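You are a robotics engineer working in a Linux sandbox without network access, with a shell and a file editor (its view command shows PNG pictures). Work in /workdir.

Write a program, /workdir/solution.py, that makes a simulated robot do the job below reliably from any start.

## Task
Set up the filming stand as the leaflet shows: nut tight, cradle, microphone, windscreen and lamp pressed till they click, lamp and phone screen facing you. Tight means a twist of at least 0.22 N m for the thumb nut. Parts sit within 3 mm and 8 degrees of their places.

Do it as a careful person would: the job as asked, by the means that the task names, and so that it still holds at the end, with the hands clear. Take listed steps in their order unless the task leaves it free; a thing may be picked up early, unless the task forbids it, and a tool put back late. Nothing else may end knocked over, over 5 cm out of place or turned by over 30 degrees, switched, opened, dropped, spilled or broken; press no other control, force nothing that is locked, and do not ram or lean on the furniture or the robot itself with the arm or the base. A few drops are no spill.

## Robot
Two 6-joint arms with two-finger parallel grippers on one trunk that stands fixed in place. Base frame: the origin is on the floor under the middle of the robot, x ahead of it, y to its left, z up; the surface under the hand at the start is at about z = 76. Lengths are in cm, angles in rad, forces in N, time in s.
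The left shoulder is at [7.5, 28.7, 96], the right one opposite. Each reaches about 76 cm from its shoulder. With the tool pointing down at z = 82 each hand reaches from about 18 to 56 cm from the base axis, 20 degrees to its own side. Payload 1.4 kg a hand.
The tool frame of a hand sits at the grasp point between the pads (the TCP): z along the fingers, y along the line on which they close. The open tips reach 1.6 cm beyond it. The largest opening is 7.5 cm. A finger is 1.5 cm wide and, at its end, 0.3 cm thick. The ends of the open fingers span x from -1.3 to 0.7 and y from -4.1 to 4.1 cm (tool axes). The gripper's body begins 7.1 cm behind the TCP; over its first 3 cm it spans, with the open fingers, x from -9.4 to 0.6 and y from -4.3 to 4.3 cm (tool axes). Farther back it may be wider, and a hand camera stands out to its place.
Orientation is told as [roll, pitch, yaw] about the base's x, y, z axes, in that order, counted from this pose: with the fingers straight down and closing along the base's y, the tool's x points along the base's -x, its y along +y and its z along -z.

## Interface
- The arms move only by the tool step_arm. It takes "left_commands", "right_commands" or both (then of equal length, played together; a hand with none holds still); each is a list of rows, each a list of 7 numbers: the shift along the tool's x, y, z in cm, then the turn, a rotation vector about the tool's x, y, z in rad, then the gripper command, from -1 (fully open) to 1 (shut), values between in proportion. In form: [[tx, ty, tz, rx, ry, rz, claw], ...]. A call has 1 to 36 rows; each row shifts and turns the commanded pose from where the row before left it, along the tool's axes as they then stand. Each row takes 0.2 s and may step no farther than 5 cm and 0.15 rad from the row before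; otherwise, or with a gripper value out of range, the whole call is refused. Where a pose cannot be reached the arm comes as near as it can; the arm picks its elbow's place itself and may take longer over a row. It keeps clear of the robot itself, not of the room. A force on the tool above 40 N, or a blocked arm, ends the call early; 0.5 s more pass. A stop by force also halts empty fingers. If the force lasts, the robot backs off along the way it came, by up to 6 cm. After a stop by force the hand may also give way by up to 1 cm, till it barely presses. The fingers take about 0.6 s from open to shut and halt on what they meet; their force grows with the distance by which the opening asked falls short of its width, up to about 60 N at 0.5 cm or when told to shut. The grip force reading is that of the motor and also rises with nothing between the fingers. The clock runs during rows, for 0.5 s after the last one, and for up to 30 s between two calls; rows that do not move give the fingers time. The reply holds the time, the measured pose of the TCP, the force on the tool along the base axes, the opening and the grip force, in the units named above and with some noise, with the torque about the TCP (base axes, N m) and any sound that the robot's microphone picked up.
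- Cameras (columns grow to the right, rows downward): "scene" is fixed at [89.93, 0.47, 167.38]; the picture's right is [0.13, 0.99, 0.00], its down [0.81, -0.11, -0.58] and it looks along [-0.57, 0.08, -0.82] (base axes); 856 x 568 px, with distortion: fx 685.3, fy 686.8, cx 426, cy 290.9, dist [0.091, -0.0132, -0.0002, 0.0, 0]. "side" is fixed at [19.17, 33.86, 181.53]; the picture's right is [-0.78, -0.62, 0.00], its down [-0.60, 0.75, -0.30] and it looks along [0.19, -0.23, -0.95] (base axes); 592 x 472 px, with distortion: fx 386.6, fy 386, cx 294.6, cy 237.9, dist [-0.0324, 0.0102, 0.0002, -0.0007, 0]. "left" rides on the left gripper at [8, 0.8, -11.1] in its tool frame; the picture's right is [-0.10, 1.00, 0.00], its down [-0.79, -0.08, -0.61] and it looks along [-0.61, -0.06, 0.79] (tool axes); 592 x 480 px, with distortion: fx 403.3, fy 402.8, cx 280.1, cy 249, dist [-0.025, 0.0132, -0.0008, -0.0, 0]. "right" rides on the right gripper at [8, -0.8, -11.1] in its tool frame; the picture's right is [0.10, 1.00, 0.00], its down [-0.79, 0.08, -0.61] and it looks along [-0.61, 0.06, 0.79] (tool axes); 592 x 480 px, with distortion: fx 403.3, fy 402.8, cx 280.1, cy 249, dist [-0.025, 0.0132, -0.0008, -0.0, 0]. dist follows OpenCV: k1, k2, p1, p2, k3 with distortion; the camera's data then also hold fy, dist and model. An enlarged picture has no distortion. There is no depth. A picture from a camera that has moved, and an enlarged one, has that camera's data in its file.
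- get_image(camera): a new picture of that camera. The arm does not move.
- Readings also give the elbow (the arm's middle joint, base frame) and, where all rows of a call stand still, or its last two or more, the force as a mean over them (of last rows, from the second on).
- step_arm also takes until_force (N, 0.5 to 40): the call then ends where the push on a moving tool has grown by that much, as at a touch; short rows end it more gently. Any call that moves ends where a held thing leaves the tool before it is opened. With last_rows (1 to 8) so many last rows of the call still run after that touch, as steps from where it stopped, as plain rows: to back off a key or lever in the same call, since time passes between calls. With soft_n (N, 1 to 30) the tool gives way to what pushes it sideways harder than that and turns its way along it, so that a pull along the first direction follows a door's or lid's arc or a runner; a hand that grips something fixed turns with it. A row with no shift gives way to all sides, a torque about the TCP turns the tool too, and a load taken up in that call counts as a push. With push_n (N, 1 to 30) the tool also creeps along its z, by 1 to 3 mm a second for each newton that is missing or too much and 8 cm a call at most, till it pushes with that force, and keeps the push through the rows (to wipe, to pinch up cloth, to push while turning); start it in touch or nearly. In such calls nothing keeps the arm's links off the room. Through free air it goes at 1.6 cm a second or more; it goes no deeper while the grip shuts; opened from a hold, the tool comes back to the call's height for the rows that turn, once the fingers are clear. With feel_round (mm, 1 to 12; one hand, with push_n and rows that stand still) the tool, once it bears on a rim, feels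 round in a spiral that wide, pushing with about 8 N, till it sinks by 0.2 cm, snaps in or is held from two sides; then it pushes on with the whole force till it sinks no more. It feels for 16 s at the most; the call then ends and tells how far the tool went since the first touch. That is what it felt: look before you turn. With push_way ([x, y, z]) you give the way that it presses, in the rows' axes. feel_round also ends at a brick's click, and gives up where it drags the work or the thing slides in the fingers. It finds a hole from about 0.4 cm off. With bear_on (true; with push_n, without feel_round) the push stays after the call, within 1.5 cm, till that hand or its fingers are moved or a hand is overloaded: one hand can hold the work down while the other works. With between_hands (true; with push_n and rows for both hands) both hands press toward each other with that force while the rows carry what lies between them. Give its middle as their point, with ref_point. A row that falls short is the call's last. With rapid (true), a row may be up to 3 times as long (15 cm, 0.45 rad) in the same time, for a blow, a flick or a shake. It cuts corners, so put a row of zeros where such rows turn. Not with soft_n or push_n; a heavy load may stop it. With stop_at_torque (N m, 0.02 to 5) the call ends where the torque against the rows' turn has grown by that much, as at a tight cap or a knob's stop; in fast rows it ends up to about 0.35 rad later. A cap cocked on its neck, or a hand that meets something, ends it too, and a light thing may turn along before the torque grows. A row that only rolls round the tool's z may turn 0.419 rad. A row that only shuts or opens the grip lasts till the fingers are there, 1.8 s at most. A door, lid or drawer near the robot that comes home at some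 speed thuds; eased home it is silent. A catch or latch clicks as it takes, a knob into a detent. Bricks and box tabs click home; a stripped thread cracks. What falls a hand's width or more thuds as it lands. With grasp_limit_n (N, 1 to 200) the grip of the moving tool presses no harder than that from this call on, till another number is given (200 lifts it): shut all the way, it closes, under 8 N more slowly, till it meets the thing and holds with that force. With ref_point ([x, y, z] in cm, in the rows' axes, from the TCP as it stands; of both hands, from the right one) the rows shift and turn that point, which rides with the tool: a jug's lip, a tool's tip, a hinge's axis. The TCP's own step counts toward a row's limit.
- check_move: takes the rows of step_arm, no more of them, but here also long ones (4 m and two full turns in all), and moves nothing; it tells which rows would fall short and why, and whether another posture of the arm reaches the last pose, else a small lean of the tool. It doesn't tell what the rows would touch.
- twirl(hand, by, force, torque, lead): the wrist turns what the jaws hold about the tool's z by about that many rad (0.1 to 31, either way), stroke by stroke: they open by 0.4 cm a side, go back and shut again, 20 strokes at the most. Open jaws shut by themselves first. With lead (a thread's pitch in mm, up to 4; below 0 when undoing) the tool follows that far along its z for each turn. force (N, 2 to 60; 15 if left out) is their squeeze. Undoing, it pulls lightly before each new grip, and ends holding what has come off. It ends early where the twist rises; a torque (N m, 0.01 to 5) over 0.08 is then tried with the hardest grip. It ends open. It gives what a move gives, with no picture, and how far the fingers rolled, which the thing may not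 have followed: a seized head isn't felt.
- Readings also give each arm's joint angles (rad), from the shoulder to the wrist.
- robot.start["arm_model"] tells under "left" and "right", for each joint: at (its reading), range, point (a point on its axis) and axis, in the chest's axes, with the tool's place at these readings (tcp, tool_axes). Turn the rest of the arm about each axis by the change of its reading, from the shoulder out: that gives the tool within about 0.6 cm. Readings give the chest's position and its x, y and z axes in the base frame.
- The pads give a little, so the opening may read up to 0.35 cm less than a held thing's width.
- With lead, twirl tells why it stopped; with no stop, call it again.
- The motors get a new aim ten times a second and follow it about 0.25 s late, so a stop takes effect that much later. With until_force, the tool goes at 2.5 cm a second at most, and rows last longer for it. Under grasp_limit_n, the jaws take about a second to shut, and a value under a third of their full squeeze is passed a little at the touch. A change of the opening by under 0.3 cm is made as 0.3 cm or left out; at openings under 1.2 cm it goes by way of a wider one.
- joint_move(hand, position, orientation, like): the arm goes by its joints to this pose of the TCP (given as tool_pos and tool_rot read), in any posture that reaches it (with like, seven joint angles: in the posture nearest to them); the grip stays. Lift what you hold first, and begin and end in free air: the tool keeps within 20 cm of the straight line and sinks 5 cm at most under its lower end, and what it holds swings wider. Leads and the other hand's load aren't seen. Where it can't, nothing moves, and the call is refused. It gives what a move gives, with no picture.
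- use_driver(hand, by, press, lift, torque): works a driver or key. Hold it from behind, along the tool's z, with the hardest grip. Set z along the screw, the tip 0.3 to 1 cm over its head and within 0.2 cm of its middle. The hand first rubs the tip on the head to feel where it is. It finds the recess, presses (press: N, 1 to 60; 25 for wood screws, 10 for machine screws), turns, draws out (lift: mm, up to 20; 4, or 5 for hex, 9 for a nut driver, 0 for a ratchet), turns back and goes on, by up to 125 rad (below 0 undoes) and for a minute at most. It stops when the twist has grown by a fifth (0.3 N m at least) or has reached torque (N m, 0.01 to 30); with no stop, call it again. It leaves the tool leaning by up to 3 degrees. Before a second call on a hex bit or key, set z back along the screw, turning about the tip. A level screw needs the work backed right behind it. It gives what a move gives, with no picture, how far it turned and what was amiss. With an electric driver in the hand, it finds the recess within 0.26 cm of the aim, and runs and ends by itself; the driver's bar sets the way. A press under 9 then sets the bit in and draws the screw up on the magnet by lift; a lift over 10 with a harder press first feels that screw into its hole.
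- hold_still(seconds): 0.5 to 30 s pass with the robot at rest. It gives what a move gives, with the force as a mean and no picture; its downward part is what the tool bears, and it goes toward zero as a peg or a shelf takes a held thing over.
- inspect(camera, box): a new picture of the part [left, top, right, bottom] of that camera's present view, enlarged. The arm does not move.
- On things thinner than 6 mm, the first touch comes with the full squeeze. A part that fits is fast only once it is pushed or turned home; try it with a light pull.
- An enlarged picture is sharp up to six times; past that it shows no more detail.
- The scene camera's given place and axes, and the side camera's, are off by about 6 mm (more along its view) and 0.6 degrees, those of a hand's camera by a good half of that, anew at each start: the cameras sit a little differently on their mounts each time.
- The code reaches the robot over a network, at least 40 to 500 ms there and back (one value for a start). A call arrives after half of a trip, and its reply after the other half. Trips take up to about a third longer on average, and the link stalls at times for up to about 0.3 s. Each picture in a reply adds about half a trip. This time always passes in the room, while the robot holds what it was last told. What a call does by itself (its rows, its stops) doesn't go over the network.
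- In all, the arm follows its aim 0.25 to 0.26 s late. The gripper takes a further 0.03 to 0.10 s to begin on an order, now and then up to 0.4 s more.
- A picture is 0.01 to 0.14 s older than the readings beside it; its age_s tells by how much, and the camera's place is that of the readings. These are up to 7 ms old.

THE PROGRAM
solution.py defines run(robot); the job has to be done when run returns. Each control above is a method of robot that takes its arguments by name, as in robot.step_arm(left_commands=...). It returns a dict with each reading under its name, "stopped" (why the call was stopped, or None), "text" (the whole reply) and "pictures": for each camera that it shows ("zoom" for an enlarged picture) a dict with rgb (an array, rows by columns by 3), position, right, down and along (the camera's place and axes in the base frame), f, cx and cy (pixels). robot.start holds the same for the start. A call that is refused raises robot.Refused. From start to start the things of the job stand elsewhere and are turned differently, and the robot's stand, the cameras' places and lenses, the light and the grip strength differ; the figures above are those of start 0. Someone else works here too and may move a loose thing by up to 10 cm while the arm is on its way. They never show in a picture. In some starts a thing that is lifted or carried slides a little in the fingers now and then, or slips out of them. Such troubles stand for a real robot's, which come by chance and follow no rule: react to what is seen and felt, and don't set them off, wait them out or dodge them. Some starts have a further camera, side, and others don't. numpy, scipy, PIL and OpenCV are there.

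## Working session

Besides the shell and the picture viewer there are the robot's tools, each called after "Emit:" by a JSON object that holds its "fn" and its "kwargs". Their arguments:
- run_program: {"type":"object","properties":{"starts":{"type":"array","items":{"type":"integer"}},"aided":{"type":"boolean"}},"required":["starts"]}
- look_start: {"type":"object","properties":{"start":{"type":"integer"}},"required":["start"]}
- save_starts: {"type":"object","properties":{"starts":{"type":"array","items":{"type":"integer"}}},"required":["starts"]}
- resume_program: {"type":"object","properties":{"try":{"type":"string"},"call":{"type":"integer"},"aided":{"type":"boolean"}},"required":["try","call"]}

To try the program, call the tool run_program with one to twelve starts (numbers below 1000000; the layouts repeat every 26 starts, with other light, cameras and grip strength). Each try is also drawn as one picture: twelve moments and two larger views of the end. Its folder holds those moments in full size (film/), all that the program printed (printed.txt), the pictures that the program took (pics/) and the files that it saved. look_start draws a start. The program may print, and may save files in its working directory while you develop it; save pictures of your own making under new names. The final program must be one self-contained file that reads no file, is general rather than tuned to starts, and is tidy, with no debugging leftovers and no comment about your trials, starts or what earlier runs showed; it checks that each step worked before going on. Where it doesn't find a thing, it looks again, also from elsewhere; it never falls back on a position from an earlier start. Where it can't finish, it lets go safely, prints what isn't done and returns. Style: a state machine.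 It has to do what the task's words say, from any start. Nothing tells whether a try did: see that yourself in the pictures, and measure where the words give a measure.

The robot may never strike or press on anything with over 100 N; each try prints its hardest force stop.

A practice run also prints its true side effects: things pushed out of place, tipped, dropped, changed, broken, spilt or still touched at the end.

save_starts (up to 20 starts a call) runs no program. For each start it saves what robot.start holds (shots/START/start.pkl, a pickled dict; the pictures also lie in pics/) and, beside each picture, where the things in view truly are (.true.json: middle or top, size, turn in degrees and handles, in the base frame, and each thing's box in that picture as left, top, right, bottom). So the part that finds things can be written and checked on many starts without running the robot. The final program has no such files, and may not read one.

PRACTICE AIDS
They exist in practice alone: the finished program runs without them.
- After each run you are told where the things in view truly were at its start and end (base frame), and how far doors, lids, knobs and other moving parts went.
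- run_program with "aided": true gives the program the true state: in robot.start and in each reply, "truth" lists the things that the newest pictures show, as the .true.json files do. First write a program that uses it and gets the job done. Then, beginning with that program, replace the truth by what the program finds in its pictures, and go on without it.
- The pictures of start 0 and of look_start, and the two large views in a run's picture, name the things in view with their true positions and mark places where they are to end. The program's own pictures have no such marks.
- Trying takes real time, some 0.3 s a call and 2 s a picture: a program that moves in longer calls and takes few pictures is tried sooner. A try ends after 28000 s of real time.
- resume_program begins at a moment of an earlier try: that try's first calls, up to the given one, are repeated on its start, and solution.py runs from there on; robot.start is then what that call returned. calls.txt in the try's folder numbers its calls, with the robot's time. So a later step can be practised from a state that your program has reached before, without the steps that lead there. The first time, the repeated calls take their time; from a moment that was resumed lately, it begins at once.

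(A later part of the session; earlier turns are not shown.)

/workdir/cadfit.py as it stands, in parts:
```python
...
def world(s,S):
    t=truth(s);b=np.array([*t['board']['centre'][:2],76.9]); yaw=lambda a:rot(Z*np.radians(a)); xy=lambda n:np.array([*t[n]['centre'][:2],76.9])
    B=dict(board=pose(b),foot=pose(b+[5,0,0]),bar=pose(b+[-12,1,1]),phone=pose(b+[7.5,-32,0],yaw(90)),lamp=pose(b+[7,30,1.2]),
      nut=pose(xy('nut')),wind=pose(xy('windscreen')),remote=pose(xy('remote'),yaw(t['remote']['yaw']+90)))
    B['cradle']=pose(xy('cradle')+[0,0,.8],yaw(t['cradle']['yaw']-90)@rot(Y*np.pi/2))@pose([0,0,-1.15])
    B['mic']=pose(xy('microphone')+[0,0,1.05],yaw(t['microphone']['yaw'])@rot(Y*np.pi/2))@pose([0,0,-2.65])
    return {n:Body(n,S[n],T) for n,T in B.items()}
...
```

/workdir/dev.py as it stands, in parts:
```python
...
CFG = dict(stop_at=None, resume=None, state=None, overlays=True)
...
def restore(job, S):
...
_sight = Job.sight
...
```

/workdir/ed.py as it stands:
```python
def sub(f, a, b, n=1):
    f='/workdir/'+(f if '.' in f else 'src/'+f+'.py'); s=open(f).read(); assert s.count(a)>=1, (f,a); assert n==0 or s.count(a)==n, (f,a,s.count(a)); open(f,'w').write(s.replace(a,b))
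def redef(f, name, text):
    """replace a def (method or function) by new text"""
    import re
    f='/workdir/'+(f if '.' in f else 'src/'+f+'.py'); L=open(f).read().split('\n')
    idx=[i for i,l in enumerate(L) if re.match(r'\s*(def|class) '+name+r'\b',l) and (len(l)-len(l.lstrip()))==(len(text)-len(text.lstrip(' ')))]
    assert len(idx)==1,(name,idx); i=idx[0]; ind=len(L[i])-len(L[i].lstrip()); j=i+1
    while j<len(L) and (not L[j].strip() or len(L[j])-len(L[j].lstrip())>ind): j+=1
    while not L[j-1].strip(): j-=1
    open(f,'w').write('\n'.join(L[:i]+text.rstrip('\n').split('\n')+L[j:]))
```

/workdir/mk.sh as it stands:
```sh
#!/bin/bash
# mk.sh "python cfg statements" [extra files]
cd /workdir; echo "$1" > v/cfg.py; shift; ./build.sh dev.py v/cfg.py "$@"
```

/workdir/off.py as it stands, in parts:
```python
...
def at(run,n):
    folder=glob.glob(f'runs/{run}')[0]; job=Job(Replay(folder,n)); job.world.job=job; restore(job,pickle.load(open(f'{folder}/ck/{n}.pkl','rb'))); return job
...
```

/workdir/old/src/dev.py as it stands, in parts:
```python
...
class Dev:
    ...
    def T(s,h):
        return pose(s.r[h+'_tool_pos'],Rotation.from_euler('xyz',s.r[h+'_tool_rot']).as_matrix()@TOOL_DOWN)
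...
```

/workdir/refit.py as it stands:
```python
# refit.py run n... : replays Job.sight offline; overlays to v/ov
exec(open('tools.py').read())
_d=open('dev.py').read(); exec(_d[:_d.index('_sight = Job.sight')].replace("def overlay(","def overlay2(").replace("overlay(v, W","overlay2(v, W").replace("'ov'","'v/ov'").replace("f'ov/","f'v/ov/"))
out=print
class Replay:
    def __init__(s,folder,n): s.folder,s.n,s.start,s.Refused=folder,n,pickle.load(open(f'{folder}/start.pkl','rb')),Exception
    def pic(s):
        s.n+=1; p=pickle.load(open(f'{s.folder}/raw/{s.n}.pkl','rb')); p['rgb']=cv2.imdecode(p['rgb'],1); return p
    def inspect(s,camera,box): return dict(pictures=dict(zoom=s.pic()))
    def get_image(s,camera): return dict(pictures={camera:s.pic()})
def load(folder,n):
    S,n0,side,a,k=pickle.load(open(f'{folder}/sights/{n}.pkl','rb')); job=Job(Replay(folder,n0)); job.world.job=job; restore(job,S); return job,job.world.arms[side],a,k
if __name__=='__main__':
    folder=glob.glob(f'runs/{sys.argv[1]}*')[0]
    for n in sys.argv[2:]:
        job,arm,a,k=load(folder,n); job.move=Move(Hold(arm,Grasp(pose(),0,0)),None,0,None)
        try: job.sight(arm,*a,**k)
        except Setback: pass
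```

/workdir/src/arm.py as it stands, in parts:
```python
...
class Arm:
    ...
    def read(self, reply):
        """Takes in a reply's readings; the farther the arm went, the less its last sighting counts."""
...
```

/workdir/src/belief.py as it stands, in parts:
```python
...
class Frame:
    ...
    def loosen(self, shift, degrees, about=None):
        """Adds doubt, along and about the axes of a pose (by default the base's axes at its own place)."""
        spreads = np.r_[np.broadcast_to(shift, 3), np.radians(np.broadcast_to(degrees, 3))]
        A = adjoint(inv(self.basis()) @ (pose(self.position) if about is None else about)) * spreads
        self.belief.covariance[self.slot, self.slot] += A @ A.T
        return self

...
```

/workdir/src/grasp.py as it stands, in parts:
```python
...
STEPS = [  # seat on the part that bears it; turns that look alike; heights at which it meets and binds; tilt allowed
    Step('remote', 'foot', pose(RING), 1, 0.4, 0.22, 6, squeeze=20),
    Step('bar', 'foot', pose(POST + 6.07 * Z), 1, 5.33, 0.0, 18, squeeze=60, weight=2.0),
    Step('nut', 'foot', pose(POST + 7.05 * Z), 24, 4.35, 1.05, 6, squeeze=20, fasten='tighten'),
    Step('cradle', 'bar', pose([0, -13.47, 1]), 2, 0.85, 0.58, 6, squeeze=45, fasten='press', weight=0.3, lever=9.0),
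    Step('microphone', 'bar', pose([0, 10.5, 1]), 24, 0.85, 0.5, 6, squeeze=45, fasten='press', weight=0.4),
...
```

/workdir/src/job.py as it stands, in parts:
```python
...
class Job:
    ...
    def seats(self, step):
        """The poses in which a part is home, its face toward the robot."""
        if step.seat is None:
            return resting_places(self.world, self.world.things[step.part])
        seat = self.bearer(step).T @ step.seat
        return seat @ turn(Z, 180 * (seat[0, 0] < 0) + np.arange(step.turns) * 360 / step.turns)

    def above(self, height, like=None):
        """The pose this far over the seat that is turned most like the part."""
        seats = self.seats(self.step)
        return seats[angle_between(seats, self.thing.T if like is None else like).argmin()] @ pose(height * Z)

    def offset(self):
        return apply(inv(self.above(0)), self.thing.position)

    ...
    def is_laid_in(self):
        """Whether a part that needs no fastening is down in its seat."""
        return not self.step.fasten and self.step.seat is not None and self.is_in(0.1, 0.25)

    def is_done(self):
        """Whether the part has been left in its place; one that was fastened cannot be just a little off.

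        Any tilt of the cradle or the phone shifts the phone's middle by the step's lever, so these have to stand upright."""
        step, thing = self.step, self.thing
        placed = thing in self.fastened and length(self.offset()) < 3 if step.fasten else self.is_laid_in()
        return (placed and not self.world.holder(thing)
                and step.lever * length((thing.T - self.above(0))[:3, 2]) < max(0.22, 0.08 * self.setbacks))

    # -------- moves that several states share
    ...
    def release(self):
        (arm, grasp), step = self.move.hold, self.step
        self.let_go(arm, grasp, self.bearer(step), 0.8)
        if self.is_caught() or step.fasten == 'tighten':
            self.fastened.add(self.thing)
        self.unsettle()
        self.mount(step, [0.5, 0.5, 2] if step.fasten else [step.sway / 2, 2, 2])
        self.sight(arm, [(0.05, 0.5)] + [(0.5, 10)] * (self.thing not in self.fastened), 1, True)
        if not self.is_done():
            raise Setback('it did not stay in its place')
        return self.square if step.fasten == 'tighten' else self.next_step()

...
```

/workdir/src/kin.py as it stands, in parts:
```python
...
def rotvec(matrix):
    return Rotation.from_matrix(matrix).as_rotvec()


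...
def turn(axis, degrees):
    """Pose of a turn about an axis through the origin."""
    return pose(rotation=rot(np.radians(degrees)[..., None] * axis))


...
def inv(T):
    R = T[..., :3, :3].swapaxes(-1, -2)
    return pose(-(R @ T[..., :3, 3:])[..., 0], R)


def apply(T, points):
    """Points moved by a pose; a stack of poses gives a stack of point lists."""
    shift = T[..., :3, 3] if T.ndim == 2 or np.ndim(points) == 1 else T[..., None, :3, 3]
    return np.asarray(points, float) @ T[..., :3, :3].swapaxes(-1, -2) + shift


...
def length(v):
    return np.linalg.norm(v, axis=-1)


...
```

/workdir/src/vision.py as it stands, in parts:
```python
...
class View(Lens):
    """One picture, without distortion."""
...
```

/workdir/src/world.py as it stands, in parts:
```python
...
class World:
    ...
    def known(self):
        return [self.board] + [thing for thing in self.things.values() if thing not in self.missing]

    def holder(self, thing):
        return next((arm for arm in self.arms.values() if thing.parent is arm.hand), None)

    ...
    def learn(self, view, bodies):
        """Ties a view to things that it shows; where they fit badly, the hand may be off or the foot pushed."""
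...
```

Emit:
{"fn": "resume_program", "kwargs": {"try": "063_start194", "call": 418}}

```text
start 194: the program ran to its end; ended at 1025 s after 148 calls; force stops 0; side effects: none; picture: runs/064_start194/film.png
truly, at the start (base frame, cm): shutter remote middle [53.4, -31.9, 77.5], turned -12.0 degrees; cross bar middle [30.0, 4.0, 78.4], turned -90.0 degrees; pink phone middle [49.5, -27.0, 84.2], turned 0.0 degrees; thumb nut middle [43.3, -20.1, 77.6], turned -139.0 degrees; phone cradle middle [28.3, -22.3, 77.7], turned 110.0 degrees; microphone middle [33.4, 27.5, 77.9], turned 167.0 degrees; foam windscreen middle [39.0, 28.5, 78.9], turned 164.0 degrees; small ring lamp middle [49.0, 35.0, 87.6], turned -90.0 degrees; filming stand work board middle [42.0, 5.0, 78.0], turned -90.0 degrees; filming stand foot middle [47.0, 5.0, 82.6], turned -90.0 degrees; dragon t-shirt middle [40.4, -70.4, 80.1], its own corners (two of the hem, then the upper outer ends) [[26.9, -66.0, 76.2], [40.5, -68.6, 76.1], [31.9, -78.0, 76.3], [33.5, -62.6, 76.1]], the middle of its top edge [54.4, -71.3, 76.9], 13% lying open
truly, at the end (base frame, cm): shutter remote middle [44.2, 5.0, 78.9], turned -90.0 degrees; cross bar middle [49.8, 3.0, 83.4], turned -90.0 degrees; pink phone middle [49.8, -8.4, 91.9], turned -90.0 degrees; thumb nut middle [49.8, 5.0, 84.6], turned -162.0 degrees; phone cradle middle [49.9, -8.5, 85.1], turned 90.0 degrees; microphone middle [49.7, 15.5, 86.6], turned -105.0 degrees; foam windscreen middle [49.7, 15.5, 90.0], turned 65.0 degrees; small ring lamp middle [49.0, 35.0, 87.6], turned -90.0 degrees; filming stand foot middle [47.0, 5.0, 82.6], turned -90.0 degrees; filming stand work board middle [42.0, 5.0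, 78.0], turned -90.0 degrees; leaflet middle [72.0, 5.0, 89.3], turned -90.0 degrees
truly, parts that move: laptop lid turns from 0 (shut) to 125 (open) degrees: 110.1 at the start, 110.1 to 110.1 on the way, 110.1 at the end
```

```bash
cd /workdir && head -40 runs/064_start194/log.txt | cut -c1-220; grep -n "!!" runs/064_start194/log.txt
```

```text
== 418 cradle recover clock 800 real 1108 cpu 1 mem 91
== 420 cradle plan clock 802 real 1110 cpu 1 mem 91
  route R1.6[-0.  -0.5  2.4] [49.8 -8.5 85.9] h87 l31 > [50.  -8.5 85.8] h90 l30 cost 1.4
== 420 cradle pick clock 802 real 1111 cpu 2 mem 92
  426 see cradle 0.79 v162 [right:0.68 left:0.80] toseat [-0.3 -0.5  1.1]mm [ 0.3 -4.3 -0.8] sd [0.36 0.46 0.27]
  427 settle True in 1 err [-1.1  0.7 -0.5] 0.7deg margin 0.58
  428 see cradle 0.73 v162 [right:0.67] toseat [-0.5 -0.2  1.2]mm [ 0.3 -4.  -0.6] sd [0.31 0.41 0.3 ]
  430 settle False in 2 err [-1.7 -0.8 -4.4] 0.6deg margin 0.65
  431 see cradle 0.67 v162 [right:0.66] toseat [-0.5 -0.3  1.4]mm [ 0.4 -4.2 -0.6] sd [0.3  0.4  0.29]
  434 settle True in 3 err [0.5 0.5 0.8] 0.8deg margin 0.66
  435 grip right 0.0 45 -> 1.51 41.9
== 435 cradle straighten clock 836 real 1143 cpu 4 mem 144
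  437 see cradle 0.73 v162 [right:0.66 left:0.81] inhand  toseat [-0.3 -0.3  1.3]mm [ 0.2 -3.9 -0.9] sd [0.32 0.39 0.27]
  441 settle False in 4 err [ 0.7 -1.4  0.4] 0.5deg margin 0.57
== 441 cradle release clock 841 real 1160 cpu 5 mem 144
  443 settle True in 1 err [-0.9  0.9 -0. ] 0.6deg margin 0.57
  446 see cradle 0.83 v162 [right:0.71 left:0.82] toseat [ 0.2 -0.4  1.1]mm [-0.6 -0.1 -0.1] sd [0.33 0.37 0.25]
== 446 microphone plan clock 845 real 1166 cpu 6 mem 144
  route L2.1[-0.9 -0.   3.1] [33.1 28.6 78.7] h-12 l23 > [49.1 15.3 86.6] h46 l66 cost 3.4
== 446 microphone pick clock 845 real 1166 cpu 6 mem 144
  451 see microphone 0.76 v71 [left:0.67 scene:0.76] togrip [ -5.   -1.8 -71.6]mm [ 0.2  1.9 -1.3]
  452 settle True in 1 err [-1.6  0.2 -0.8] 0.6deg margin 0.49
  453 see microphone 0.66 v98 [left:0.66] togrip [  1.2  -0.6 -27.9]mm [0.1 0.4 0.1]
  455 settle False in 2 err [ 2.8 -0.5  1. ] 0.6deg margin 0.50
  456 see microphone 0.66 v133 [left:0.71] togrip [-3.9  0.3  0.4]mm [ 0.1 -0.7  0.1]
  457 settle True in 1 err [ 0.5 -0.2 -0.2] 0.3deg margin 0.50
  458 grip left 0.0 45 -> 1.98 41.6
  461 see microphone 0.67 v190 [left:0.72 scene:0.68] inhand 
== 461 microphone plan clock 871 real 1195 cpu 10 mem 162
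  route L2.1[-1.  -0.   3.1] [33.3 28.5 81.7] h-13 l24 > [49.1 15.2 86.6] h46 l66 cost 2.6
== 461 microphone seat clock 871 real 1195 cpu 10 mem 162
  464 see microphone 0.73 v190 [left:0.70 scene:0.71] inhand [ 0.2 -0.2 -0.3]mm [-0.1  0.2  0.2] toseat [-2.2 -6.4 52.2]mm [-2.1  0.3 -0.2] sd [0.32 0.46 0.48]
  467 settle False in 3 err [ 1.1 -1.1 -0.3] 0.9deg margin 0.21
  470 see microphone 0.64 v190 [left:0.70 scene:0.66 side:0.75] inhand [ 0.1 -0.  -0.2]mm [-0.   0.1  0.1] toseat [-1.7 -2.9 10.5]mm [-0.7 -0.4 -0.9] sd [0.26 0.35 0.37]
  472 settle False in 2 err [-0.6  0.3  0.4] 0.6deg margin 0.20
    473 push rows 4 F [-1.4  0.8  0.1] M [0.02 0.04 0.03] w 1.98 off [0.4 0.9 3.8]
  476 see microphone 0.61 v190 [left:0.71 scene:0.70 side:0.74] inhand [-0.1  0.1  0.1]mm [ 0.1  0.  -0.1] toseat [-0.2  0.3  4.7]mm [ 0.3 -0.4 -0.3] sd [0.27 0.37 0.38]
== 476 microphone press clock 890 real 1228 cpu 13 mem 173
    477 push rows 3 F [-0.9  0.7  6.6] M [-0.01 -0.02  0.04] w 1.98 off [-0.6 -0.4 -1.7]
    478 push rows 3 F [ 0.1 -1.1  8.1] M [ 0.03 -0.02  0.02] w 1.98 off [-0.5  0.  -2.2]
```

```bash
cd /workdir && cat off.py | head -40; cat > t50.py <<'EOF'
exec(open('off.py').read())
import re
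CFG['overlays']=False; out=lambda *a: None
for folder in sorted(sum((glob.glob(f'runs/{p}*') for p in sys.argv[1:]),[])):
    run=os.path.basename(folder); line=run[:3]+run[9:]+':'
    if not os.path.exists(f'{folder}/log.txt') or not os.path.exists(f'{folder}/raw'): continue
    L=open(f'{folder}/log.txt').read().split('\n'); st=None; job=None
    for i,l in enumerate(L):
        m=re.match(r'== (\d+) (\S+) (\w+)',l)
        if m: st=(m[2],m[3]); n0=int(m[1])
        m=re.match(r'  (\d+) see cradle',l)
        if m and st==('cradle','release') and os.path.exists(f'{folder}/sights/{m[1]}.pkl'):
            if job is None: job=at(run,n0)
            for extra in (0,[0.5,1,0],[1,2,0],[3,2,0]):
                S,n,side,a,k=pickle.load(open(f'{folder}/sights/{m[1]}.pkl','rb'))
                restore(job,S); W=job.world; W.robot.n=n; c=W.things['cradle']
                if extra: c.loosen(0,extra,c.T)
                try: _sight(job,W.arms[side],*a,**k)
                except Exception as e: line+=f' {e!r}'
                R=np.degrees(rotvec((inv(job.above(0))@c.T)[:3,:3]))*np.sign(c.T[0,0])
                line+=f' {R[0]:+.1f},{R[1]:+.1f} |'
        if st==('-','check') and job is not None and l.startswith('=='):
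            restore(job,pickle.load(open(f'{folder}/ck/{n0}.pkl','rb'))); W=job.world
            n=max(int(f[:-4]) for f in os.listdir(f'{folder}/raw')); W.robot.n=n-len(W.fixed)
            c,p=W.things['cradle'],W.things['phone']; c.loosen(0.03,[1,3,2],c.T); p.loosen(0.03,[1,2,1],p.T)
            for name in W.fixed: W.learn(View(W.robot.pic(),W.lenses[name].camera),W.known())
            S=job.seats(STEPS[3])[0]; T=c.T; T=T@turn(Z,180*(T[0,0]<0)); R=np.degrees(rotvec((inv(S)@T)[:3,:3]))
            line+=f' end {R[0]:+.1f},{R[1]:+.1f} ph {(10*apply(inv(S)@p.T,[0,0,7.35])[:2]).round(1)}'; break
    print(line,flush=True)
EOF
time python3 t50.py 056 057 058 062 063 2>&1 | cut -c1-200
```

```text
# helpers: job at a checkpoint, offline
exec(open('refit.py').read().split("if __name__")[0])
def at(run,n):
    folder=glob.glob(f'runs/{run}')[0]; job=Job(Replay(folder,n)); job.world.job=job; restore(job,pickle.load(open(f'{folder}/ck/{n}.pkl','rb'))); return job
def who(W,arm,q,width=None):
    held=[t for t in W.known() if t.parent is arm.hand]; bodies=arm.placed(q[None],arm.width if width is None else width)
    bodies+=[(t.shape,bodies[0][1]@t.value,0.) for t in held]; o=arm.partner; res=[]
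    obs=list(zip([t.name for t in W.known()+[W.room] if t not in held]+['trunk'],W.obstacles(held)))+[('other',x) for x in o.obstacles(o.q,o.width)]
    for bn,b in zip('palm f1 f2 upper fore housing load'.split(),bodies):
        for on,ob in obs:
            g=clearance([b],[ob],2.3)[0]
            if g<2.2: res.append((round(g,2),bn,on))
    return sorted(res)
056141: NameError("name '_sight' is not defined") +0.0,+0.0 | NameError("name '_sight' is not defined") +0.0,+0.0 | NameError("name '_sight' is not defined") +0.0,+0.0 | NameError("name '_sight' is no
056142: NameError("name '_sight' is not defined") -0.0,+0.0 | NameError("name '_sight' is not defined") -0.0,+0.0 | NameError("name '_sight' is not defined") -0.0,+0.0 | NameError("name '_sight' is no
056143: NameError("name '_sight' is not defined") +0.0,+0.0 | NameError("name '_sight' is not defined") +0.0,+0.0 | NameError("name '_sight' is not defined") +0.0,+0.0 | NameError("name '_sight' is no
056144: NameError("name '_sight' is not defined") +0.0,-0.0 | NameError("name '_sight' is not defined") +0.0,-0.0 | NameError("name '_sight' is not defined") +0.0,-0.0 | NameError("name '_sight' is no
056145: NameError("name '_sight' is not defined") -0.0,+0.0 | NameError("name '_sight' is not defined") -0.0,+0.0 | NameError("name '_sight' is not defined") -0.0,+0.0 | NameError("name '_sight' is no
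056146: NameError("name '_sight' is not defined") +0.0,-0.0 | NameError("name '_sight' is not defined") +0.0,-0.0 | NameError("name '_sight' is not defined") +0.0,-0.0 | NameError("name '_sight' is no
056147: NameError("name '_sight' is not defined") +0.0,-0.0 | NameError("name '_sight' is not defined") +0.0,-0.0 | NameError("name '_sight' is not defined") +0.0,-0.0 | NameError("name '_sight' is no
056148: NameError("name '_sight' is not defined") -0.0,-0.0 | NameError("name '_sight' is not defined") -0.0,-0.0 | NameError("name '_sight' is not defined") -0.0,-0.0 | NameError("name '_sight' is no
056149: NameError("name '_sight' is not defined") +0.0,+0.0 | NameError("name '_sight' is not defined") +0.0,+0.0 | NameError("name '_sight' is not defined") +0.0,+0.0 | NameError("name '_sight' is no
056150: NameError("name '_sight' is not defined") +0.0,-0.0 | NameError("name '_sight' is not defined") +0.0,-0.0 | NameError("name '_sight' is not defined") +0.0,-0.0 | NameError("name '_sight' is no
058152: NameError("name '_sight' is not defined") -0.0,+0.0 | NameError("name '_sight' is not defined") -0.0,+0.0 | NameError("name '_sight' is not defined") -0.0,+0.0 | NameError("name '_sight' is no
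058153: NameError("name '_sight' is not defined") +0.0,-0.0 | NameError("name '_sight' is not defined") +0.0,-0.0 | NameError("name '_sight' is not defined") +0.0,-0.0 | NameError("name '_sight' is no
058158: NameError("name '_sight' is not defined") +0.0,-0.0 | NameError("name '_sight' is not defined") +0.0,-0.0 | NameError("name '_sight' is not defined") +0.0,-0.0 | NameError("name '_sight' is no
058161: NameError("name '_sight' is not defined") +0.0,-0.0 | NameError("name '_sight' is not defined") +0.0,-0.0 | NameError("name '_sight' is not defined") +0.0,-0.0 | NameError("name '_sight' is no
058162: NameError("name '_sight' is not defined") +0.0,+0.0 | NameError("name '_sight' is not defined") +0.0,+0.0 | NameError("name '_sight' is not defined") +0.0,+0.0 | NameError("name '_sight' is no
058163: NameError("name '_sight' is not defined") -0.0,-0.0 | NameError("name '_sight' is not defined") -0.0,-0.0 | NameError("name '_sight' is not defined") -0.0,-0.0 | NameError("name '_sight' is no
058164: NameError("name '_sight' is not defined") -0.0,-0.0 | NameError("name '_sight' is not defined") -0.0,-0.0 | NameError("name '_sight' is not defined") -0.0,-0.0 | NameError("name '_sight' is no
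058165: NameError("name '_sight' is not defined") -0.0,+0.0 | NameError("name '_sight' is not defined") -0.0,+0.0 | NameError("name '_sight' is not defined") -0.0,+0.0 | NameError("name '_sight' is no
062175: NameError("name '_sight' is not defined") -0.0,+0.0 | NameError("name '_sight' is not defined") -0.0,+0.0 | NameError("name '_sight' is not defined") -0.0,+0.0 | NameError("name '_sight' is no
062176: NameError("name '_sight' is not defined") +0.0,-0.0 | NameError("name '_sight' is not defined") +0.0,-0.0 | NameError("name '_sight' is not defined") +0.0,-0.0 | NameError("name '_sight' is no
062177: NameError("name '_sight' is not defined") -0.0,-0.0 | NameError("name '_sight' is not defined") -0.0,-0.0 | NameError("name '_sight' is not defined") -0.0,-0.0 | NameError("name '_sight' is no
062178: NameError("name '_sight' is not defined") -0.0,-0.0 | NameError("name '_sight' is not defined") -0.0,-0.0 | NameError("name '_sight' is not defined") -0.0,-0.0 | NameError("name '_sight' is no
062179: NameError("name '_sight' is not defined") +0.0,-0.0 | NameError("name '_sight' is not defined") +0.0,-0.0 | NameError("name '_sight' is not defined") +0.0,-0.0 | NameError("name '_sight' is no
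062180: NameError("name '_sight' is not defined") +0.0,-0.0 | NameError("name '_sight' is not defined") +0.0,-0.0 | NameError("name '_sight' is not defined") +0.0,-0.0 | NameError("name '_sight' is no
062181: NameError("name '_sight' is not defined") -0.0,+0.0 | NameError("name '_sight' is not defined") -0.0,+0.0 | NameError("name '_sight' is not defined") -0.0,+0.0 | NameError("name '_sight' is no
062182: NameError("name '_sight' is not defined") -0.0,+0.0 | NameError("name '_sight' is not defined") -0.0,+0.0 | NameError("name '_sight' is not defined") -0.0,+0.0 | NameError("name '_sight' is no
062183: NameError("name '_sight' is not defined") -0.0,+0.0 | NameError("name '_sight' is not defined") -0.0,+0.0 | NameError("name '_sight' is not defined") -0.0,+0.0 | NameError("name '_sight' is no
062184: NameError("name '_sight' is not defined") +0.0,+0.0 | NameError("name '_sight' is not defined") +0.0,+0.0 | NameError("name '_sight' is not defined") +0.0,+0.0 | NameError("name '_sight' is no
063185: NameError("name '_sight' is not defined") +0.0,-0.0 | NameError("name '_sight' is not defined") +0.0,-0.0 | NameError("name '_sight' is not defined") +0.0,-0.0 | NameError("name '_sight' is no
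063186: NameError("name '_sight' is not defined") -0.0,+0.0 | NameError("name '_sight' is not defined") -0.0,+0.0 | NameError("name '_sight' is not defined") -0.0,+0.0 | NameError("name '_sight' is no
063187: NameError("name '_sight' is not defined") +0.0,+0.0 | NameError("name '_sight' is not defined") +0.0,+0.0 | NameError("name '_sight' is not defined") +0.0,+0.0 | NameError("name '_sight' is no
063188: NameError("name '_sight' is not defined") +0.0,-0.0 | NameError("name '_sight' is not defined") +0.0,-0.0 | NameError("name '_sight' is not defined") +0.0,-0.0 | NameError("name '_sight' is no
063189: NameError("name '_sight' is not defined") +0.0,-0.0 | NameError("name '_sight' is not defined") +0.0,-0.0 | NameError("name '_sight' is not defined") +0.0,-0.0 | NameError("name '_sight' is no
063190: NameError("name '_sight' is not defined") +0.0,+0.0 | NameError("name '_sight' is not defined") +0.0,+0.0 | NameError("name '_sight' is not defined") +0.0,+0.0 | NameError("name '_sight' is no
063192: NameError("name '_sight' is not defined") +0.0,-0.0 | NameError("name '_sight' is not defined") +0.0,-0.0 | NameError("name '_sight' is not defined") +0.0,-0.0 | NameError("name '_sight' is no
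063193: NameError("name '_sight' is not defined") +0.0,+0.0 | NameError("name '_sight' is not defined") +0.0,+0.0 | NameError("name '_sight' is not defined") +0.0,+0.0 | NameError("name '_sight' is no
063194: NameError("name '_sight' is not defined") +0.0,-0.0 | NameError("name '_sight' is not defined") +0.0,-0.0 | NameError("name '_sight' is not defined") +0.0,-0.0 | NameError("name '_sight' is no
063217: NameError("name '_sight' is not defined") +0.0,+0.0 | NameError("name '_sight' is not defined") +0.0,+0.0 | NameError("name '_sight' is not defined") +0.0,+0.0 | NameError("name '_sight' is no
real	0m29.235s
user	0m29.037s
sys	0m0.211s
```

```bash
cd /workdir && sed -i 's/try: _sight(job,W.arms\[side\]/try: Job.sight(job,W.arms[side]/' t50.py && time python3 t50.py 056 057 058 062 063 2>&1 | cut -c1-130
```

```text
056141: -0.0,-1.3 | -0.0,-1.4 | -0.0,-1.5 | -0.0,-1.5 | end +0.2,-1.1 ph [-4.7 -0.9]
056142: +0.0,-0.3 | +0.0,-0.3 | +0.1,-0.3 | +0.1,-0.3 | end -0.2,-0.2 ph [-0.4 -0.3]
056143: +0.0,+0.0 | +0.0,+0.0 | +0.0,+0.0 | +0.0,+0.0 | end -0.3,-0.3 ph [-1.9 -0.9]
056144: +0.1,-0.6 | +0.2,-0.6 | +0.2,-0.7 | +0.2,-0.7 | end +0.0,-0.8 ph [-0.6 -0.4]
056145: +0.1,+0.2 | +0.1,+0.2 | +0.1,+0.2 | +0.1,+0.2 | end -0.1,+0.3 ph [ 0.  -0.2]
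056146: +1.1,-0.4 | +1.1,-0.4 | +1.1,-0.4 | +1.2,-0.4 | end +0.2,-0.2 ph [-0.2  0.1]
056147: +0.2,-0.0 | +0.2,-0.1 | +0.2,-1.0 | +0.2,-1.0 | end -0.1,-0.5 ph [-1.2  0.5]
056148: +0.4,+0.1 | +0.4,+0.1 | +0.5,+0.1 | +0.5,+0.1 | end -0.1,-1.2 ph [-2.7  0.6]
056149: +0.1,+0.2 | +0.1,+0.2 | +0.1,+0.2 | +0.1,+0.2 | end +0.0,+0.4 ph [ 0.9 -1.3]
056150: +0.3,-0.0 | +0.3,-0.0 | +0.3,-0.0 | +0.3,-0.0 | end +0.1,-0.5 ph [1.5 0. ]
058152: -0.1,-0.5 | -0.1,-0.6 | -0.1,-0.6 | -0.1,-0.6 | end -0.2,-0.5 ph [-0.5  0.4]
058153: -0.4,+0.0 | -0.4,+0.0 | -0.4,+0.0 | -0.4,+0.0 | end -0.2,+0.2 ph [ 0.3 -0.4]
058158: +0.6,-0.5 | +0.6,-0.6 | +0.6,-0.6 | +0.6,-0.6 | end +0.1,-0.4 ph [0.5 0.1]
058161: -0.3,+0.7 | -0.3,+0.8 | -0.3,+0.8 | -0.4,+0.8 | end -0.4,+0.1 ph [1.1 1.1]
058162: +0.3,-3.5 | +0.3,-3.8 | +0.3,-3.9 | +0.3,-3.9 | end +0.0,-2.6 ph [-3.8 -0.1]
058163: +0.6,-1.0 | +0.6,-1.0 | +0.6,-1.0 | +0.7,-1.0 | end +0.3,-1.0 ph [-1.1  0.1]
058164: +0.6,-0.6 | +0.6,-0.6 | +0.6,-0.6 | +0.6,-0.6 |
058165: +0.3,-0.9 | +0.3,-1.0 | +0.3,-1.1 | +0.3,-1.1 | end +0.2,-1.1 ph [-1.  -1.2]
062175: +0.1,+0.4 | +0.1,+0.5 | +0.1,+0.6 | +0.1,+0.6 | end -0.1,+0.8 ph [ 0.7 -0.5]
062176: +0.0,+0.1 | +0.0,+0.2 | +0.0,+0.2 | +0.0,+0.2 | end +0.0,-0.3 ph [ 0.6 -0.7]
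062177: +0.3,-0.2 | +0.3,-0.2 | +0.3,-0.2 | +0.3,-0.2 | end -0.0,+0.2 ph [0.6 0.5]
062178: +0.0,-1.7 | +0.0,-1.9 | +0.0,-1.9 | +0.1,-1.9 | end -0.1,-1.5 ph [-2.1  0.8]
062179: -0.0,-0.4 | -0.0,-0.5 | -0.0,-0.5 | -0.0,-0.5 | end -0.1,-0.2 ph [ 0.3 -1.3]
062180: -0.2,-0.2 | -0.2,-0.2 | -0.2,-0.2 | -0.2,-0.2 | end +0.0,-0.1 ph [-0.  -0.7]
062181: -0.0,+0.3 | -0.0,+0.3 | -0.0,+0.3 | -0.0,+0.3 | end -0.1,-0.3 ph [-0.1 -0.4]
062182: +0.2,+0.2 | +0.3,+0.3 | +0.3,+0.3 | +0.3,+0.3 | end +0.0,+0.3 ph [0.6 0.1]
062183: +0.1,-1.9 | +0.1,-2.3 | +0.1,-2.4 | +0.1,-2.4 | end +0.9,-1.1 ph [-2.4 -1. ]
062184: +0.7,-0.1 | +0.7,-0.1 | +0.7,-0.2 | +0.7,-0.2 | end +0.4,-0.1 ph [-1.1 -0.4]
063185: +0.6,-0.6 | +0.6,-0.8 | +0.6,-0.8 | +0.6,-0.8 | end +0.3,-0.5 ph [ 0.8 -2. ]
063186: +0.0,-0.2 | +0.0,-0.2 | +0.0,-0.2 | +0.0,-0.2 | end -0.1,-0.7 ph [-1.2 -0.4]
063187: +0.1,-0.3 | +0.1,-0.4 | +0.1,-0.4 | +0.1,-0.4 | end +0.0,-0.1 ph [ 0.8 -0.5]
063188: +0.0,-0.5 | +0.0,-0.5 | +0.0,-0.5 | +0.0,-0.5 | end -0.2,-0.4 ph [-0.8 -0.8]
063189: +0.1,-0.4 | +0.1,-0.5 | +0.1,-0.5 | +0.1,-0.5 | end -0.5,-0.7 ph [-1.3  1.1]
063190: -0.2,+0.1 | -0.2,+0.2 | -0.2,+0.2 | -0.2,+0.2 | end -0.1,+0.3 ph [ 1.2 -0.1]
063192: +0.2,-0.5 | +0.3,-0.6 | +0.3,-0.6 | +0.3,-0.6 | end -0.1,-0.4 ph [ 0.2 -0.2]
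063193: +0.3,-0.1 | +0.3,-0.2 | +0.4,-0.2 | +0.4,-0.2 | end +0.3,-0.6 ph [-0.6 -0.8]
063194: +0.4,-1.9 | +0.4,-3.5 | +0.4,-3.9 | +0.4,-3.9 | end -0.2,-3.6 ph [-6.2 -0.3]
063217: -0.0,-0.2 | -0.0,-0.2 | -0.0,-0.2 | -0.0,-0.2 | end -0.2,-0.2 ph [ 0.2 -0.9]
real	2m17.955s
user	2m17.211s
sys	0m0.796s
```

```bash
cd /workdir && cat > v/e125.py <<'EOF'
exec(open('ed.py').read())
redef('job', 'is_done', '''    def is_done(self):
        """Whether the part has been left in its place; one that was fastened cannot be just a little off.

        A lean of the cradle or the phone shifts the phone's middle by the step's lever, so these have to stand upright."""
        step, thing = self.step, self.thing
        if self.world.holder(thing) or not (thing in self.fastened and length(self.offset()) < 3 or self.is_laid_in()):
            return False
        return step.lever * length(thing.T[:3, 2] - [Z, self.above(0)[:3, 2]]).max() < max(0.22, 0.08 * self.setbacks)
''')
sub('job', "[0.5, 0.5, 2] if step.fasten else [step.sway / 2, 2, 2]", "[0.5, 0.5, 2] if step.fasten and not step.lever else [step.sway / 2, 2, 2]")
EOF
python3 v/e125.py && grep -n "self.board" src/world.py | head; ./mk.sh pass
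```

```text
46:        self.board = Frame(self.belief, 'board', None, pose([45, 5, TABLE + BOARD]), board_shape())
47:        self.room = Frame(self.belief, 'room', self.board, shape=room_shape())
48:        self.things = {name: Frame(self.belief, name, self.board, HOLDERS.get(name, pose()), make())
55:        return [self.board] + [thing for thing in self.things.values() if thing not in self.missing]
170:            self.board.put(None, pose([x, y, TABLE + BOARD])).loosen([4, 4, 0.3], [0.1, 0.1, 2])
172:            tried.append((fit.quality, self.board.T))
175:        self.board.put(None, max(tried, key=lambda t: t[0])[1]).loosen([1.5, 1.5, 0.3], [0.1, 0.1, 1])
187:        gap = over_ground(apply(inv(self.board.T) @ T, thing.shape.cloud)).min()
192:        self.reshape(thing.put(self.board, T).loosen([shift, shift, lean / 15], [lean, lean, degrees], about))
```

Emit:
{"fn": "run_program", "kwargs": {"starts": [195,196,197,198,199,200,201,202,203,204]}}

```text
start 195: the program ran to its end; ended at 1227 s after 554 calls; force stops 0; side effects: none; picture: runs/065_start195/film.png
truly, at the start (base frame, cm): shutter remote middle [38.5, -24.1, 77.5], turned 124.0 degrees; cross bar middle [30.0, 9.0, 78.4], turned -90.0 degrees; pink phone middle [49.5, -22.0, 84.2], turned 0.0 degrees; thumb nut middle [45.5, -4.9, 77.6], turned 159.0 degrees; phone cradle middle [54.7, -3.7, 77.7], turned -8.0 degrees; microphone middle [43.3, 25.2, 77.9], turned -129.0 degrees; foam windscreen middle [27.9, 39.1, 78.9], turned 116.0 degrees; small ring lamp middle [49.0, 40.0, 87.6], turned -90.0 degrees; filming stand work board middle [42.0, 10.0, 78.0], turned -90.0 degrees; filming stand foot middle [47.0, 10.0, 82.6], turned -90.0 degrees; leaflet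 middle [72.0, 10.0, 89.3], turned -90.0 degrees
truly, at the end (base frame, cm): shutter remote middle [44.2, 10.0, 78.9], turned -89.0 degrees; cross bar middle [49.9, 8.0, 83.4], turned -89.0 degrees; pink phone middle [50.2, -3.6, 91.9], turned -90.0 degrees; thumb nut middle [49.8, 10.0, 84.6], turned 167.0 degrees; phone cradle middle [50.1, -3.5, 85.1], turned 90.0 degrees; microphone middle [49.7, 20.5, 86.6], turned -165.0 degrees; foam windscreen middle [49.7, 20.5, 90.0], turned -21.0 degrees; small ring lamp middle [49.8, 10.0, 95.7], turned -90.0 degrees; filming stand work board middle [42.0, 10.0, 78.0], turned -90.0 degrees; dragon t-shirt middle [40.5, -65.4, 80.1], its own corners (two of the hem, then the upper outer ends) [[26.9, -61.0, 76.2], [40.5, -63.6, 76.1], [31.9, -73.0, 76.3], [33.5, -57.6, 76.1]], the middle of its top edge [54.4, -66.3, 76.9], 13% lying open; filming stand foot middle [47.0, 10.0, 82.6], turned -90.0 degrees
The stand is set up.

start 196: the program ran to its end; ended at 1345 s after 734 calls; force stops 0; side effects: none; picture: runs/065_start196/film.png
truly, at the start (base frame, cm): shutter remote middle [50.2, -34.9, 77.5], turned -74.0 degrees; cross bar middle [40.0, -1.0, 78.4], turned -90.0 degrees; pink phone middle [59.5, -32.0, 84.2], turned 0.0 degrees; thumb nut middle [51.0, -17.7, 77.6], turned 56.0 degrees; phone cradle middle [40.2, -22.7, 77.7], turned 24.0 degrees; microphone middle [51.0, 15.4, 78.0], turned -42.0 degrees; foam windscreen middle [46.7, 24.6, 78.9], turned -100.0 degrees; small ring lamp middle [59.0, 30.0, 87.6], turned -90.0 degrees; filming stand work board middle [52.0, 0.0, 78.0], turned -90.0 degrees; filming stand foot middle [57.0, 0.0, 82.6], turned -90.0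 degrees
truly, at the end (base frame, cm): shutter remote middle [54.2, 0.0, 78.9], turned -89.0 degrees; cross bar middle [59.8, -2.0, 83.4], turned -90.0 degrees; pink phone middle [59.9, -13.6, 91.8], turned -91.0 degrees; thumb nut middle [59.8, 0.0, 84.6], turned 35.0 degrees; phone cradle middle [59.9, -13.5, 85.0], turned 89.0 degrees; microphone middle [59.7, 10.5, 86.6], turned 171.0 degrees; foam windscreen middle [59.7, 10.5, 90.0], turned -85.0 degrees; small ring lamp middle [59.8, 0.0, 95.7], turned -90.0 degrees
The stand is set up.

start 197: the program ran to its end; ended at 1306 s after 644 calls; force stops 0; side effects: none; picture: runs/065_start197/film.png
truly, at the start (base frame, cm): shutter remote middle [54.5, -38.6, 77.5], turned -71.0 degrees; cross bar middle [35.0, -1.0, 78.4], turned -90.0 degrees; pink phone middle [54.5, -32.0, 84.2], turned 0.0 degrees; thumb nut middle [53.0, -21.9, 77.6], turned 39.0 degrees; phone cradle middle [33.2, -27.6, 77.7], turned -158.0 degrees; microphone middle [46.8, 21.9, 77.9], turned -20.0 degrees; foam windscreen middle [35.2, 24.7, 78.9], turned 177.0 degrees; small ring lamp middle [54.0, 30.0, 87.6], turned -90.0 degrees; filming stand work board middle [47.0, 0.0, 78.0], turned -90.0 degrees; filming stand foot middle [52.0, 0.0, 82.6], turned -90.0 degrees
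truly, at the end (base frame, cm): shutter remote middle [49.1, 0.0, 78.9], turned -90.0 degrees; cross bar middle [54.8, -2.0, 83.4], turned -90.0 degrees; pink phone middle [54.6, -13.5, 91.9], turned -92.0 degrees; thumb nut middle [54.8, 0.0, 84.6], turned 42.0 degrees; phone cradle middle [54.8, -13.5, 85.1], turned 89.0 degrees; microphone middle [54.7, 10.5, 86.6], turned -179.0 degrees; foam windscreen middle [54.7, 10.5, 90.0], turned -136.0 degrees; small ring lamp middle [54.8, 0.0, 95.7], turned -90.0 degrees
cradle: the left hand fell short
microphone: stopped in row 7 (left hand): the held thing left the tool; the commanded pose is now the measured one
The stand is set up.

start 198: the program ran to its end; ended at 1556 s after 821 calls; force stops 0; side effects: none; picture: runs/065_start198/film.png
truly, at the start (base frame, cm): shutter remote middle [56.2, -28.5, 77.5], turned -128.0 degrees; cross bar middle [35.0, 9.0, 78.4], turned -90.0 degrees; pink phone middle [54.5, -22.0, 84.2], turned 0.0 degrees; thumb nut middle [61.8, -7.4, 77.6], turned -28.0 degrees; phone cradle middle [29.1, -1.3, 77.3], turned 92.0 degrees; microphone middle [48.5, 27.7, 77.9], turned 103.0 degrees; foam windscreen middle [38.0, 36.4, 78.9], turned -91.0 degrees; small ring lamp middle [54.0, 40.0, 87.6], turned -90.0 degrees; filming stand work board middle [47.0, 10.0, 78.0], turned -90.0 degrees; filming stand foot middle [52.0, 10.0, 82.6], turned -90.0 degrees
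truly, at the end (base frame, cm): shutter remote middle [49.2, 10.0, 78.9], turned -90.0 degrees; cross bar middle [54.8, 8.0, 83.4], turned -90.0 degrees; pink phone middle [54.5, -3.6, 91.9], turned -93.0 degrees; thumb nut middle [54.8, 10.0, 84.6], turned -21.0 degrees; phone cradle middle [54.7, -3.5, 85.1], turned 87.0 degrees; microphone middle [54.8, 20.5, 86.6], turned -124.0 degrees; foam windscreen middle [54.8, 20.5, 90.0], turned -74.0 degrees; small ring lamp middle [54.8, 10.0, 95.7], turned -90.0 degrees; dragon t-shirt middle [45.5, -65.4, 80.1], its own corners (two of the hem, then the upper outer ends) [[31.9, -61.0, 76.2], [45.5, -63.6, 76.1], [36.9, -73.0, 76.3], [38.5, -57.6, 76.1]], the middle of its top edge [59.4, -66.3, 76.9], 13% lying open; filming stand work board middle [47.0, 10.0, 78.0], turned -90.0 degrees
cradle: no hold can take it
cradle: it did not stay in its place
cradle: it did not stay in its place
cradle: it did not stay in its place
phone: it did not stay in its place
phone: it did not stay in its place
phone: it did not stay in its place
phone: it did not stay in its place
phone: it did not stay in its place
The stand is set up.

start 199: the program ran to its end; ended at 1229 s after 688 calls; force stops 0; side effects: none; picture: runs/065_start199/film.png
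truly, at the start (base frame, cm): shutter remote middle [43.0, -27.3, 77.5], turned -1.0 degrees; cross bar middle [35.0, 9.0, 78.4], turned -90.0 degrees; pink phone middle [54.5, -22.0, 84.2], turned 0.0 degrees; thumb nut middle [55.4, -3.6, 77.6], turned -69.0 degrees; phone cradle middle [36.5, -11.3, 77.7], turned -163.0 degrees; microphone middle [49.8, 25.3, 77.9], turned -19.0 degrees; foam windscreen middle [44.5, 37.8, 78.9], turned 47.0 degrees; small ring lamp middle [54.0, 40.0, 87.6], turned -90.0 degrees; filming stand work board middle [47.0, 10.0, 78.0], turned -90.0 degrees; filming stand foot middle [52.0, 10.0, 82.6], turned -90.0 degrees
truly, at the end (base frame, cm): shutter remote middle [49.2, 10.0, 78.9], turned -90.0 degrees; cross bar middle [54.8, 8.0, 83.4], turned -90.0 degrees; pink phone middle [54.7, -3.6, 91.9], turned -91.0 degrees; thumb nut middle [54.8, 10.0, 84.6], turned -43.0 degrees; phone cradle middle [54.8, -3.5, 85.1], turned 89.0 degrees; microphone middle [54.8, 20.5, 86.6], turned -176.0 degrees; foam windscreen middle [54.8, 20.5, 90.0], turned 100.0 degrees; small ring lamp middle [54.8, 10.0, 95.7], turned -89.0 degrees; dragon t-shirt middle [45.4, -65.4, 80.1], its own corners (two of the hem, then the upper outer ends) [[31.9, -61.0, 76.2], [45.5, -63.6, 76.1], [36.9, -73.0, 76.3], [38.5, -57.6, 76.1]], the middle of its top edge [59.4, -66.3, 76.9], 13% lying open
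phone: it did not stay in its place
The stand is set up.

start 200: the program ran to its end; ended at 1204 s after 607 calls; force stops 0; side effects: none; picture: runs/065_start200/film.png
truly, at the start (base frame, cm): shutter remote middle [47.9, -39.3, 77.5], turned 81.0 degrees; cross bar middle [25.0, -1.0, 78.4], turned -90.0 degrees; pink phone middle [44.5, -32.0, 84.2], turned 0.0 degrees; thumb nut middle [32.2, -13.0, 77.6], turned 107.0 degrees; phone cradle middle [26.5, -24.6, 77.7], turned 176.0 degrees; microphone middle [39.4, 23.1, 77.9], turned -73.0 degrees; foam windscreen middle [32.9, 27.1, 78.9], turned -124.0 degrees; small ring lamp middle [44.0, 30.0, 87.6], turned -90.0 degrees; filming stand work board middle [37.0, 0.0, 78.0], turned -90.0 degrees; filming stand foot middle [42.0, 0.0, 82.6], turned -90.0 degrees; leaflet middle [67.0, 0.0, 89.3], turned -90.0 degrees
truly, at the end (base frame, cm): shutter remote middle [39.2, 0.0, 78.9], turned -90.0 degrees; cross bar middle [44.8, -2.0, 83.4], turned -90.0 degrees; pink phone middle [45.0, -13.7, 91.9], turned -90.0 degrees; thumb nut middle [44.8, 0.0, 84.6], turned 41.0 degrees; phone cradle middle [44.9, -13.5, 85.1], turned 90.0 degrees; microphone middle [44.8, 10.5, 86.6], turned 147.0 degrees; foam windscreen middle [44.8, 10.5, 90.0], turned -161.0 degrees; small ring lamp middle [44.8, 0.0, 95.7], turned -90.0 degrees
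truly, parts that move: laptop lid turns from 0 (shut) to 125 (open) degrees: 110.1 at the start, 110.1 to 110.1 on the way, 110.1 at the end
remote: stopped in row 7 (right hand): the held thing left the tool; the commanded pose is now the measured one
The stand is set up.

start 201: the program ran to its end; ended at 1264 s after 698 calls; force stops 0; side effects: none; picture: runs/065_start201/film.png
truly, at the start (base frame, cm): shutter remote middle [45.9, -38.0, 77.5], turned -96.0 degrees; cross bar middle [35.0, -6.0, 78.4], turned -90.0 degrees; pink phone middle [54.5, -37.0, 84.2], turned 0.0 degrees; thumb nut middle [30.5, -30.4, 77.6], turned 128.0 degrees; phone cradle middle [50.3, -23.4, 77.7], turned -71.0 degrees; microphone middle [47.4, 15.8, 78.1], turned 31.0 degrees; foam windscreen middle [35.5, 27.0, 78.9], turned -173.0 degrees; small ring lamp middle [54.0, 25.0, 87.6], turned -90.0 degrees; filming stand work board middle [47.0, -5.0, 78.0], turned -90.0 degrees; filming stand foot middle [52.0, -5.0, 82.6], turned -90.0 degrees
truly, at the end (base frame, cm): shutter remote middle [49.2, -5.0, 78.9], turned -90.0 degrees; cross bar middle [54.8, -7.0, 83.4], turned -90.0 degrees; pink phone middle [54.9, -18.5, 91.8], turned -90.0 degrees; thumb nut middle [54.8, -5.0, 84.6], turned 94.0 degrees; phone cradle middle [54.9, -18.5, 85.0], turned -90.0 degrees; microphone middle [54.7, 5.5, 86.6], turned 177.0 degrees; foam windscreen middle [54.7, 5.5, 90.0], turned 118.0 degrees; small ring lamp middle [54.8, -5.0, 95.7], turned -90.0 degrees
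remote: it does not show where it was
cradle: it lies the other way round
windscreen: it did not stay in its place
phone: it did not stay in its place
The stand is set up.

start 202: the program ran to its end; ended at 1045 s after 570 calls; force stops 0; side effects: none; picture: runs/065_start202/film.png
truly, at the start (base frame, cm): shutter remote middle [31.5, -28.9, 77.5], turned -79.0 degrees; cross bar middle [30.0, -1.0, 78.4], turned -90.0 degrees; pink phone middle [49.5, -32.0, 84.2], turned 0.0 degrees; thumb nut middle [52.9, -25.6, 77.6], turned -54.0 degrees; phone cradle middle [45.0, -20.1, 77.7], turned -153.0 degrees; microphone middle [43.9, 22.8, 77.9], turned -20.0 degrees; foam windscreen middle [33.7, 24.0, 78.9], turned -73.0 degrees; small ring lamp middle [49.0, 30.0, 87.6], turned -90.0 degrees; filming stand work board middle [42.0, 0.0, 78.0], turned -90.0 degrees; filming stand foot middle [47.0, 0.0, 82.6], turned -90.0 degrees
truly, at the end (base frame, cm): shutter remote middle [44.3, 0.0, 78.9], turned -90.0 degrees; cross bar middle [49.8, -2.0, 83.4], turned -91.0 degrees; pink phone middle [49.5, -13.5, 91.9], turned -91.0 degrees; thumb nut middle [49.8, 0.0, 84.6], turned -30.0 degrees; phone cradle middle [49.6, -13.5, 85.1], turned 88.0 degrees; microphone middle [49.9, 10.5, 86.6], turned 163.0 degrees; foam windscreen middle [49.9, 10.5, 90.0], turned -30.0 degrees; small ring lamp middle [49.8, 0.0, 95.7], turned -91.0 degrees
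cradle: it lies the other way round
The stand is set up.

start 203: the program ran to its end; ended at 1176 s after 654 calls; force stops 0; side effects: none; picture: runs/065_start203/film.png
truly, at the start (base frame, cm): shutter remote middle [44.6, -32.9, 77.5], turned -21.0 degrees; cross bar middle [40.0, 4.0, 78.4], turned -90.0 degrees; pink phone middle [59.5, -27.0, 84.2], turned 0.0 degrees; thumb nut middle [56.9, -36.2, 77.6], turned -137.0 degrees; phone cradle middle [43.9, -16.5, 77.7], turned -99.0 degrees; microphone middle [50.8, 31.1, 77.9], turned -179.0 degrees; foam windscreen middle [40.7, 31.9, 78.9], turned -52.0 degrees; small ring lamp middle [59.0, 35.0, 87.6], turned -90.0 degrees; filming stand work board middle [52.0, 5.0, 78.0], turned -90.0 degrees; filming stand foot middle [57.0, 5.0, 82.6], turned -90.0 degrees; dragon t-shirt middle [50.4, -70.4, 80.1], its own corners (two of the hem, then the upper outer ends) [[36.9, -66.0, 76.2], [50.5, -68.6, 76.1], [41.9, -78.0, 76.3], [43.5, -62.6, 76.1]], the middle of its top edge [64.4, -71.3, 76.9], 13% lying open
truly, at the end (base frame, cm): shutter remote middle [54.2, 5.0, 78.9], turned -90.0 degrees; cross bar middle [59.8, 3.0, 83.4], turned -91.0 degrees; pink phone middle [59.6, -8.4, 91.9], turned -92.0 degrees; thumb nut middle [59.8, 5.0, 84.6], turned -115.0 degrees; phone cradle middle [59.6, -8.5, 85.1], turned 88.0 degrees; microphone middle [59.9, 15.5, 86.6], turned -165.0 degrees; foam windscreen middle [59.9, 15.5, 90.0], turned -112.0 degrees; small ring lamp middle [59.8, 5.0, 95.7], turned -89.0 degrees
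cradle: it lies the other way round
The stand is set up.

start 204: the program ran to its end; ended at 1140 s after 551 calls; force stops 0; side effects: none; picture: runs/065_start204/film.png
truly, at the start (base frame, cm): shutter remote middle [37.3, -39.4, 77.5], turned -131.0 degrees; cross bar middle [30.0, -6.0, 78.4], turned -90.0 degrees; pink phone middle [49.5, -37.0, 84.2], turned 0.0 degrees; thumb nut middle [53.3, -26.2, 77.6], turned -19.0 degrees; phone cradle middle [30.3, -24.6, 77.7], turned -16.0 degrees; microphone middle [46.3, 12.4, 77.9], turned 127.0 degrees; foam windscreen middle [34.1, 27.1, 78.9], turned -147.0 degrees; small ring lamp middle [49.0, 25.0, 87.6], turned -90.0 degrees; filming stand work board middle [42.0, -5.0, 78.0], turned -90.0 degrees; filming stand foot middle [47.0, -5.0, 82.6], turned -90.0 degrees
truly, at the end (base frame, cm): shutter remote middle [44.2, -5.0, 78.9], turned -91.0 degrees; cross bar middle [49.8, -7.0, 83.4], turned -90.0 degrees; pink phone middle [49.6, -18.6, 91.9], turned -91.0 degrees; thumb nut middle [49.8, -5.0, 84.6], turned -13.0 degrees; phone cradle middle [49.7, -18.5, 85.1], turned 89.0 degrees; microphone middle [49.9, 5.5, 86.6], turned -89.0 degrees; foam windscreen middle [49.9, 5.5, 90.0], turned 122.0 degrees; small ring lamp middle [49.8, -5.0, 95.7], turned -90.0 degrees
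phone: it did not stay in its place
The stand is set up.
```

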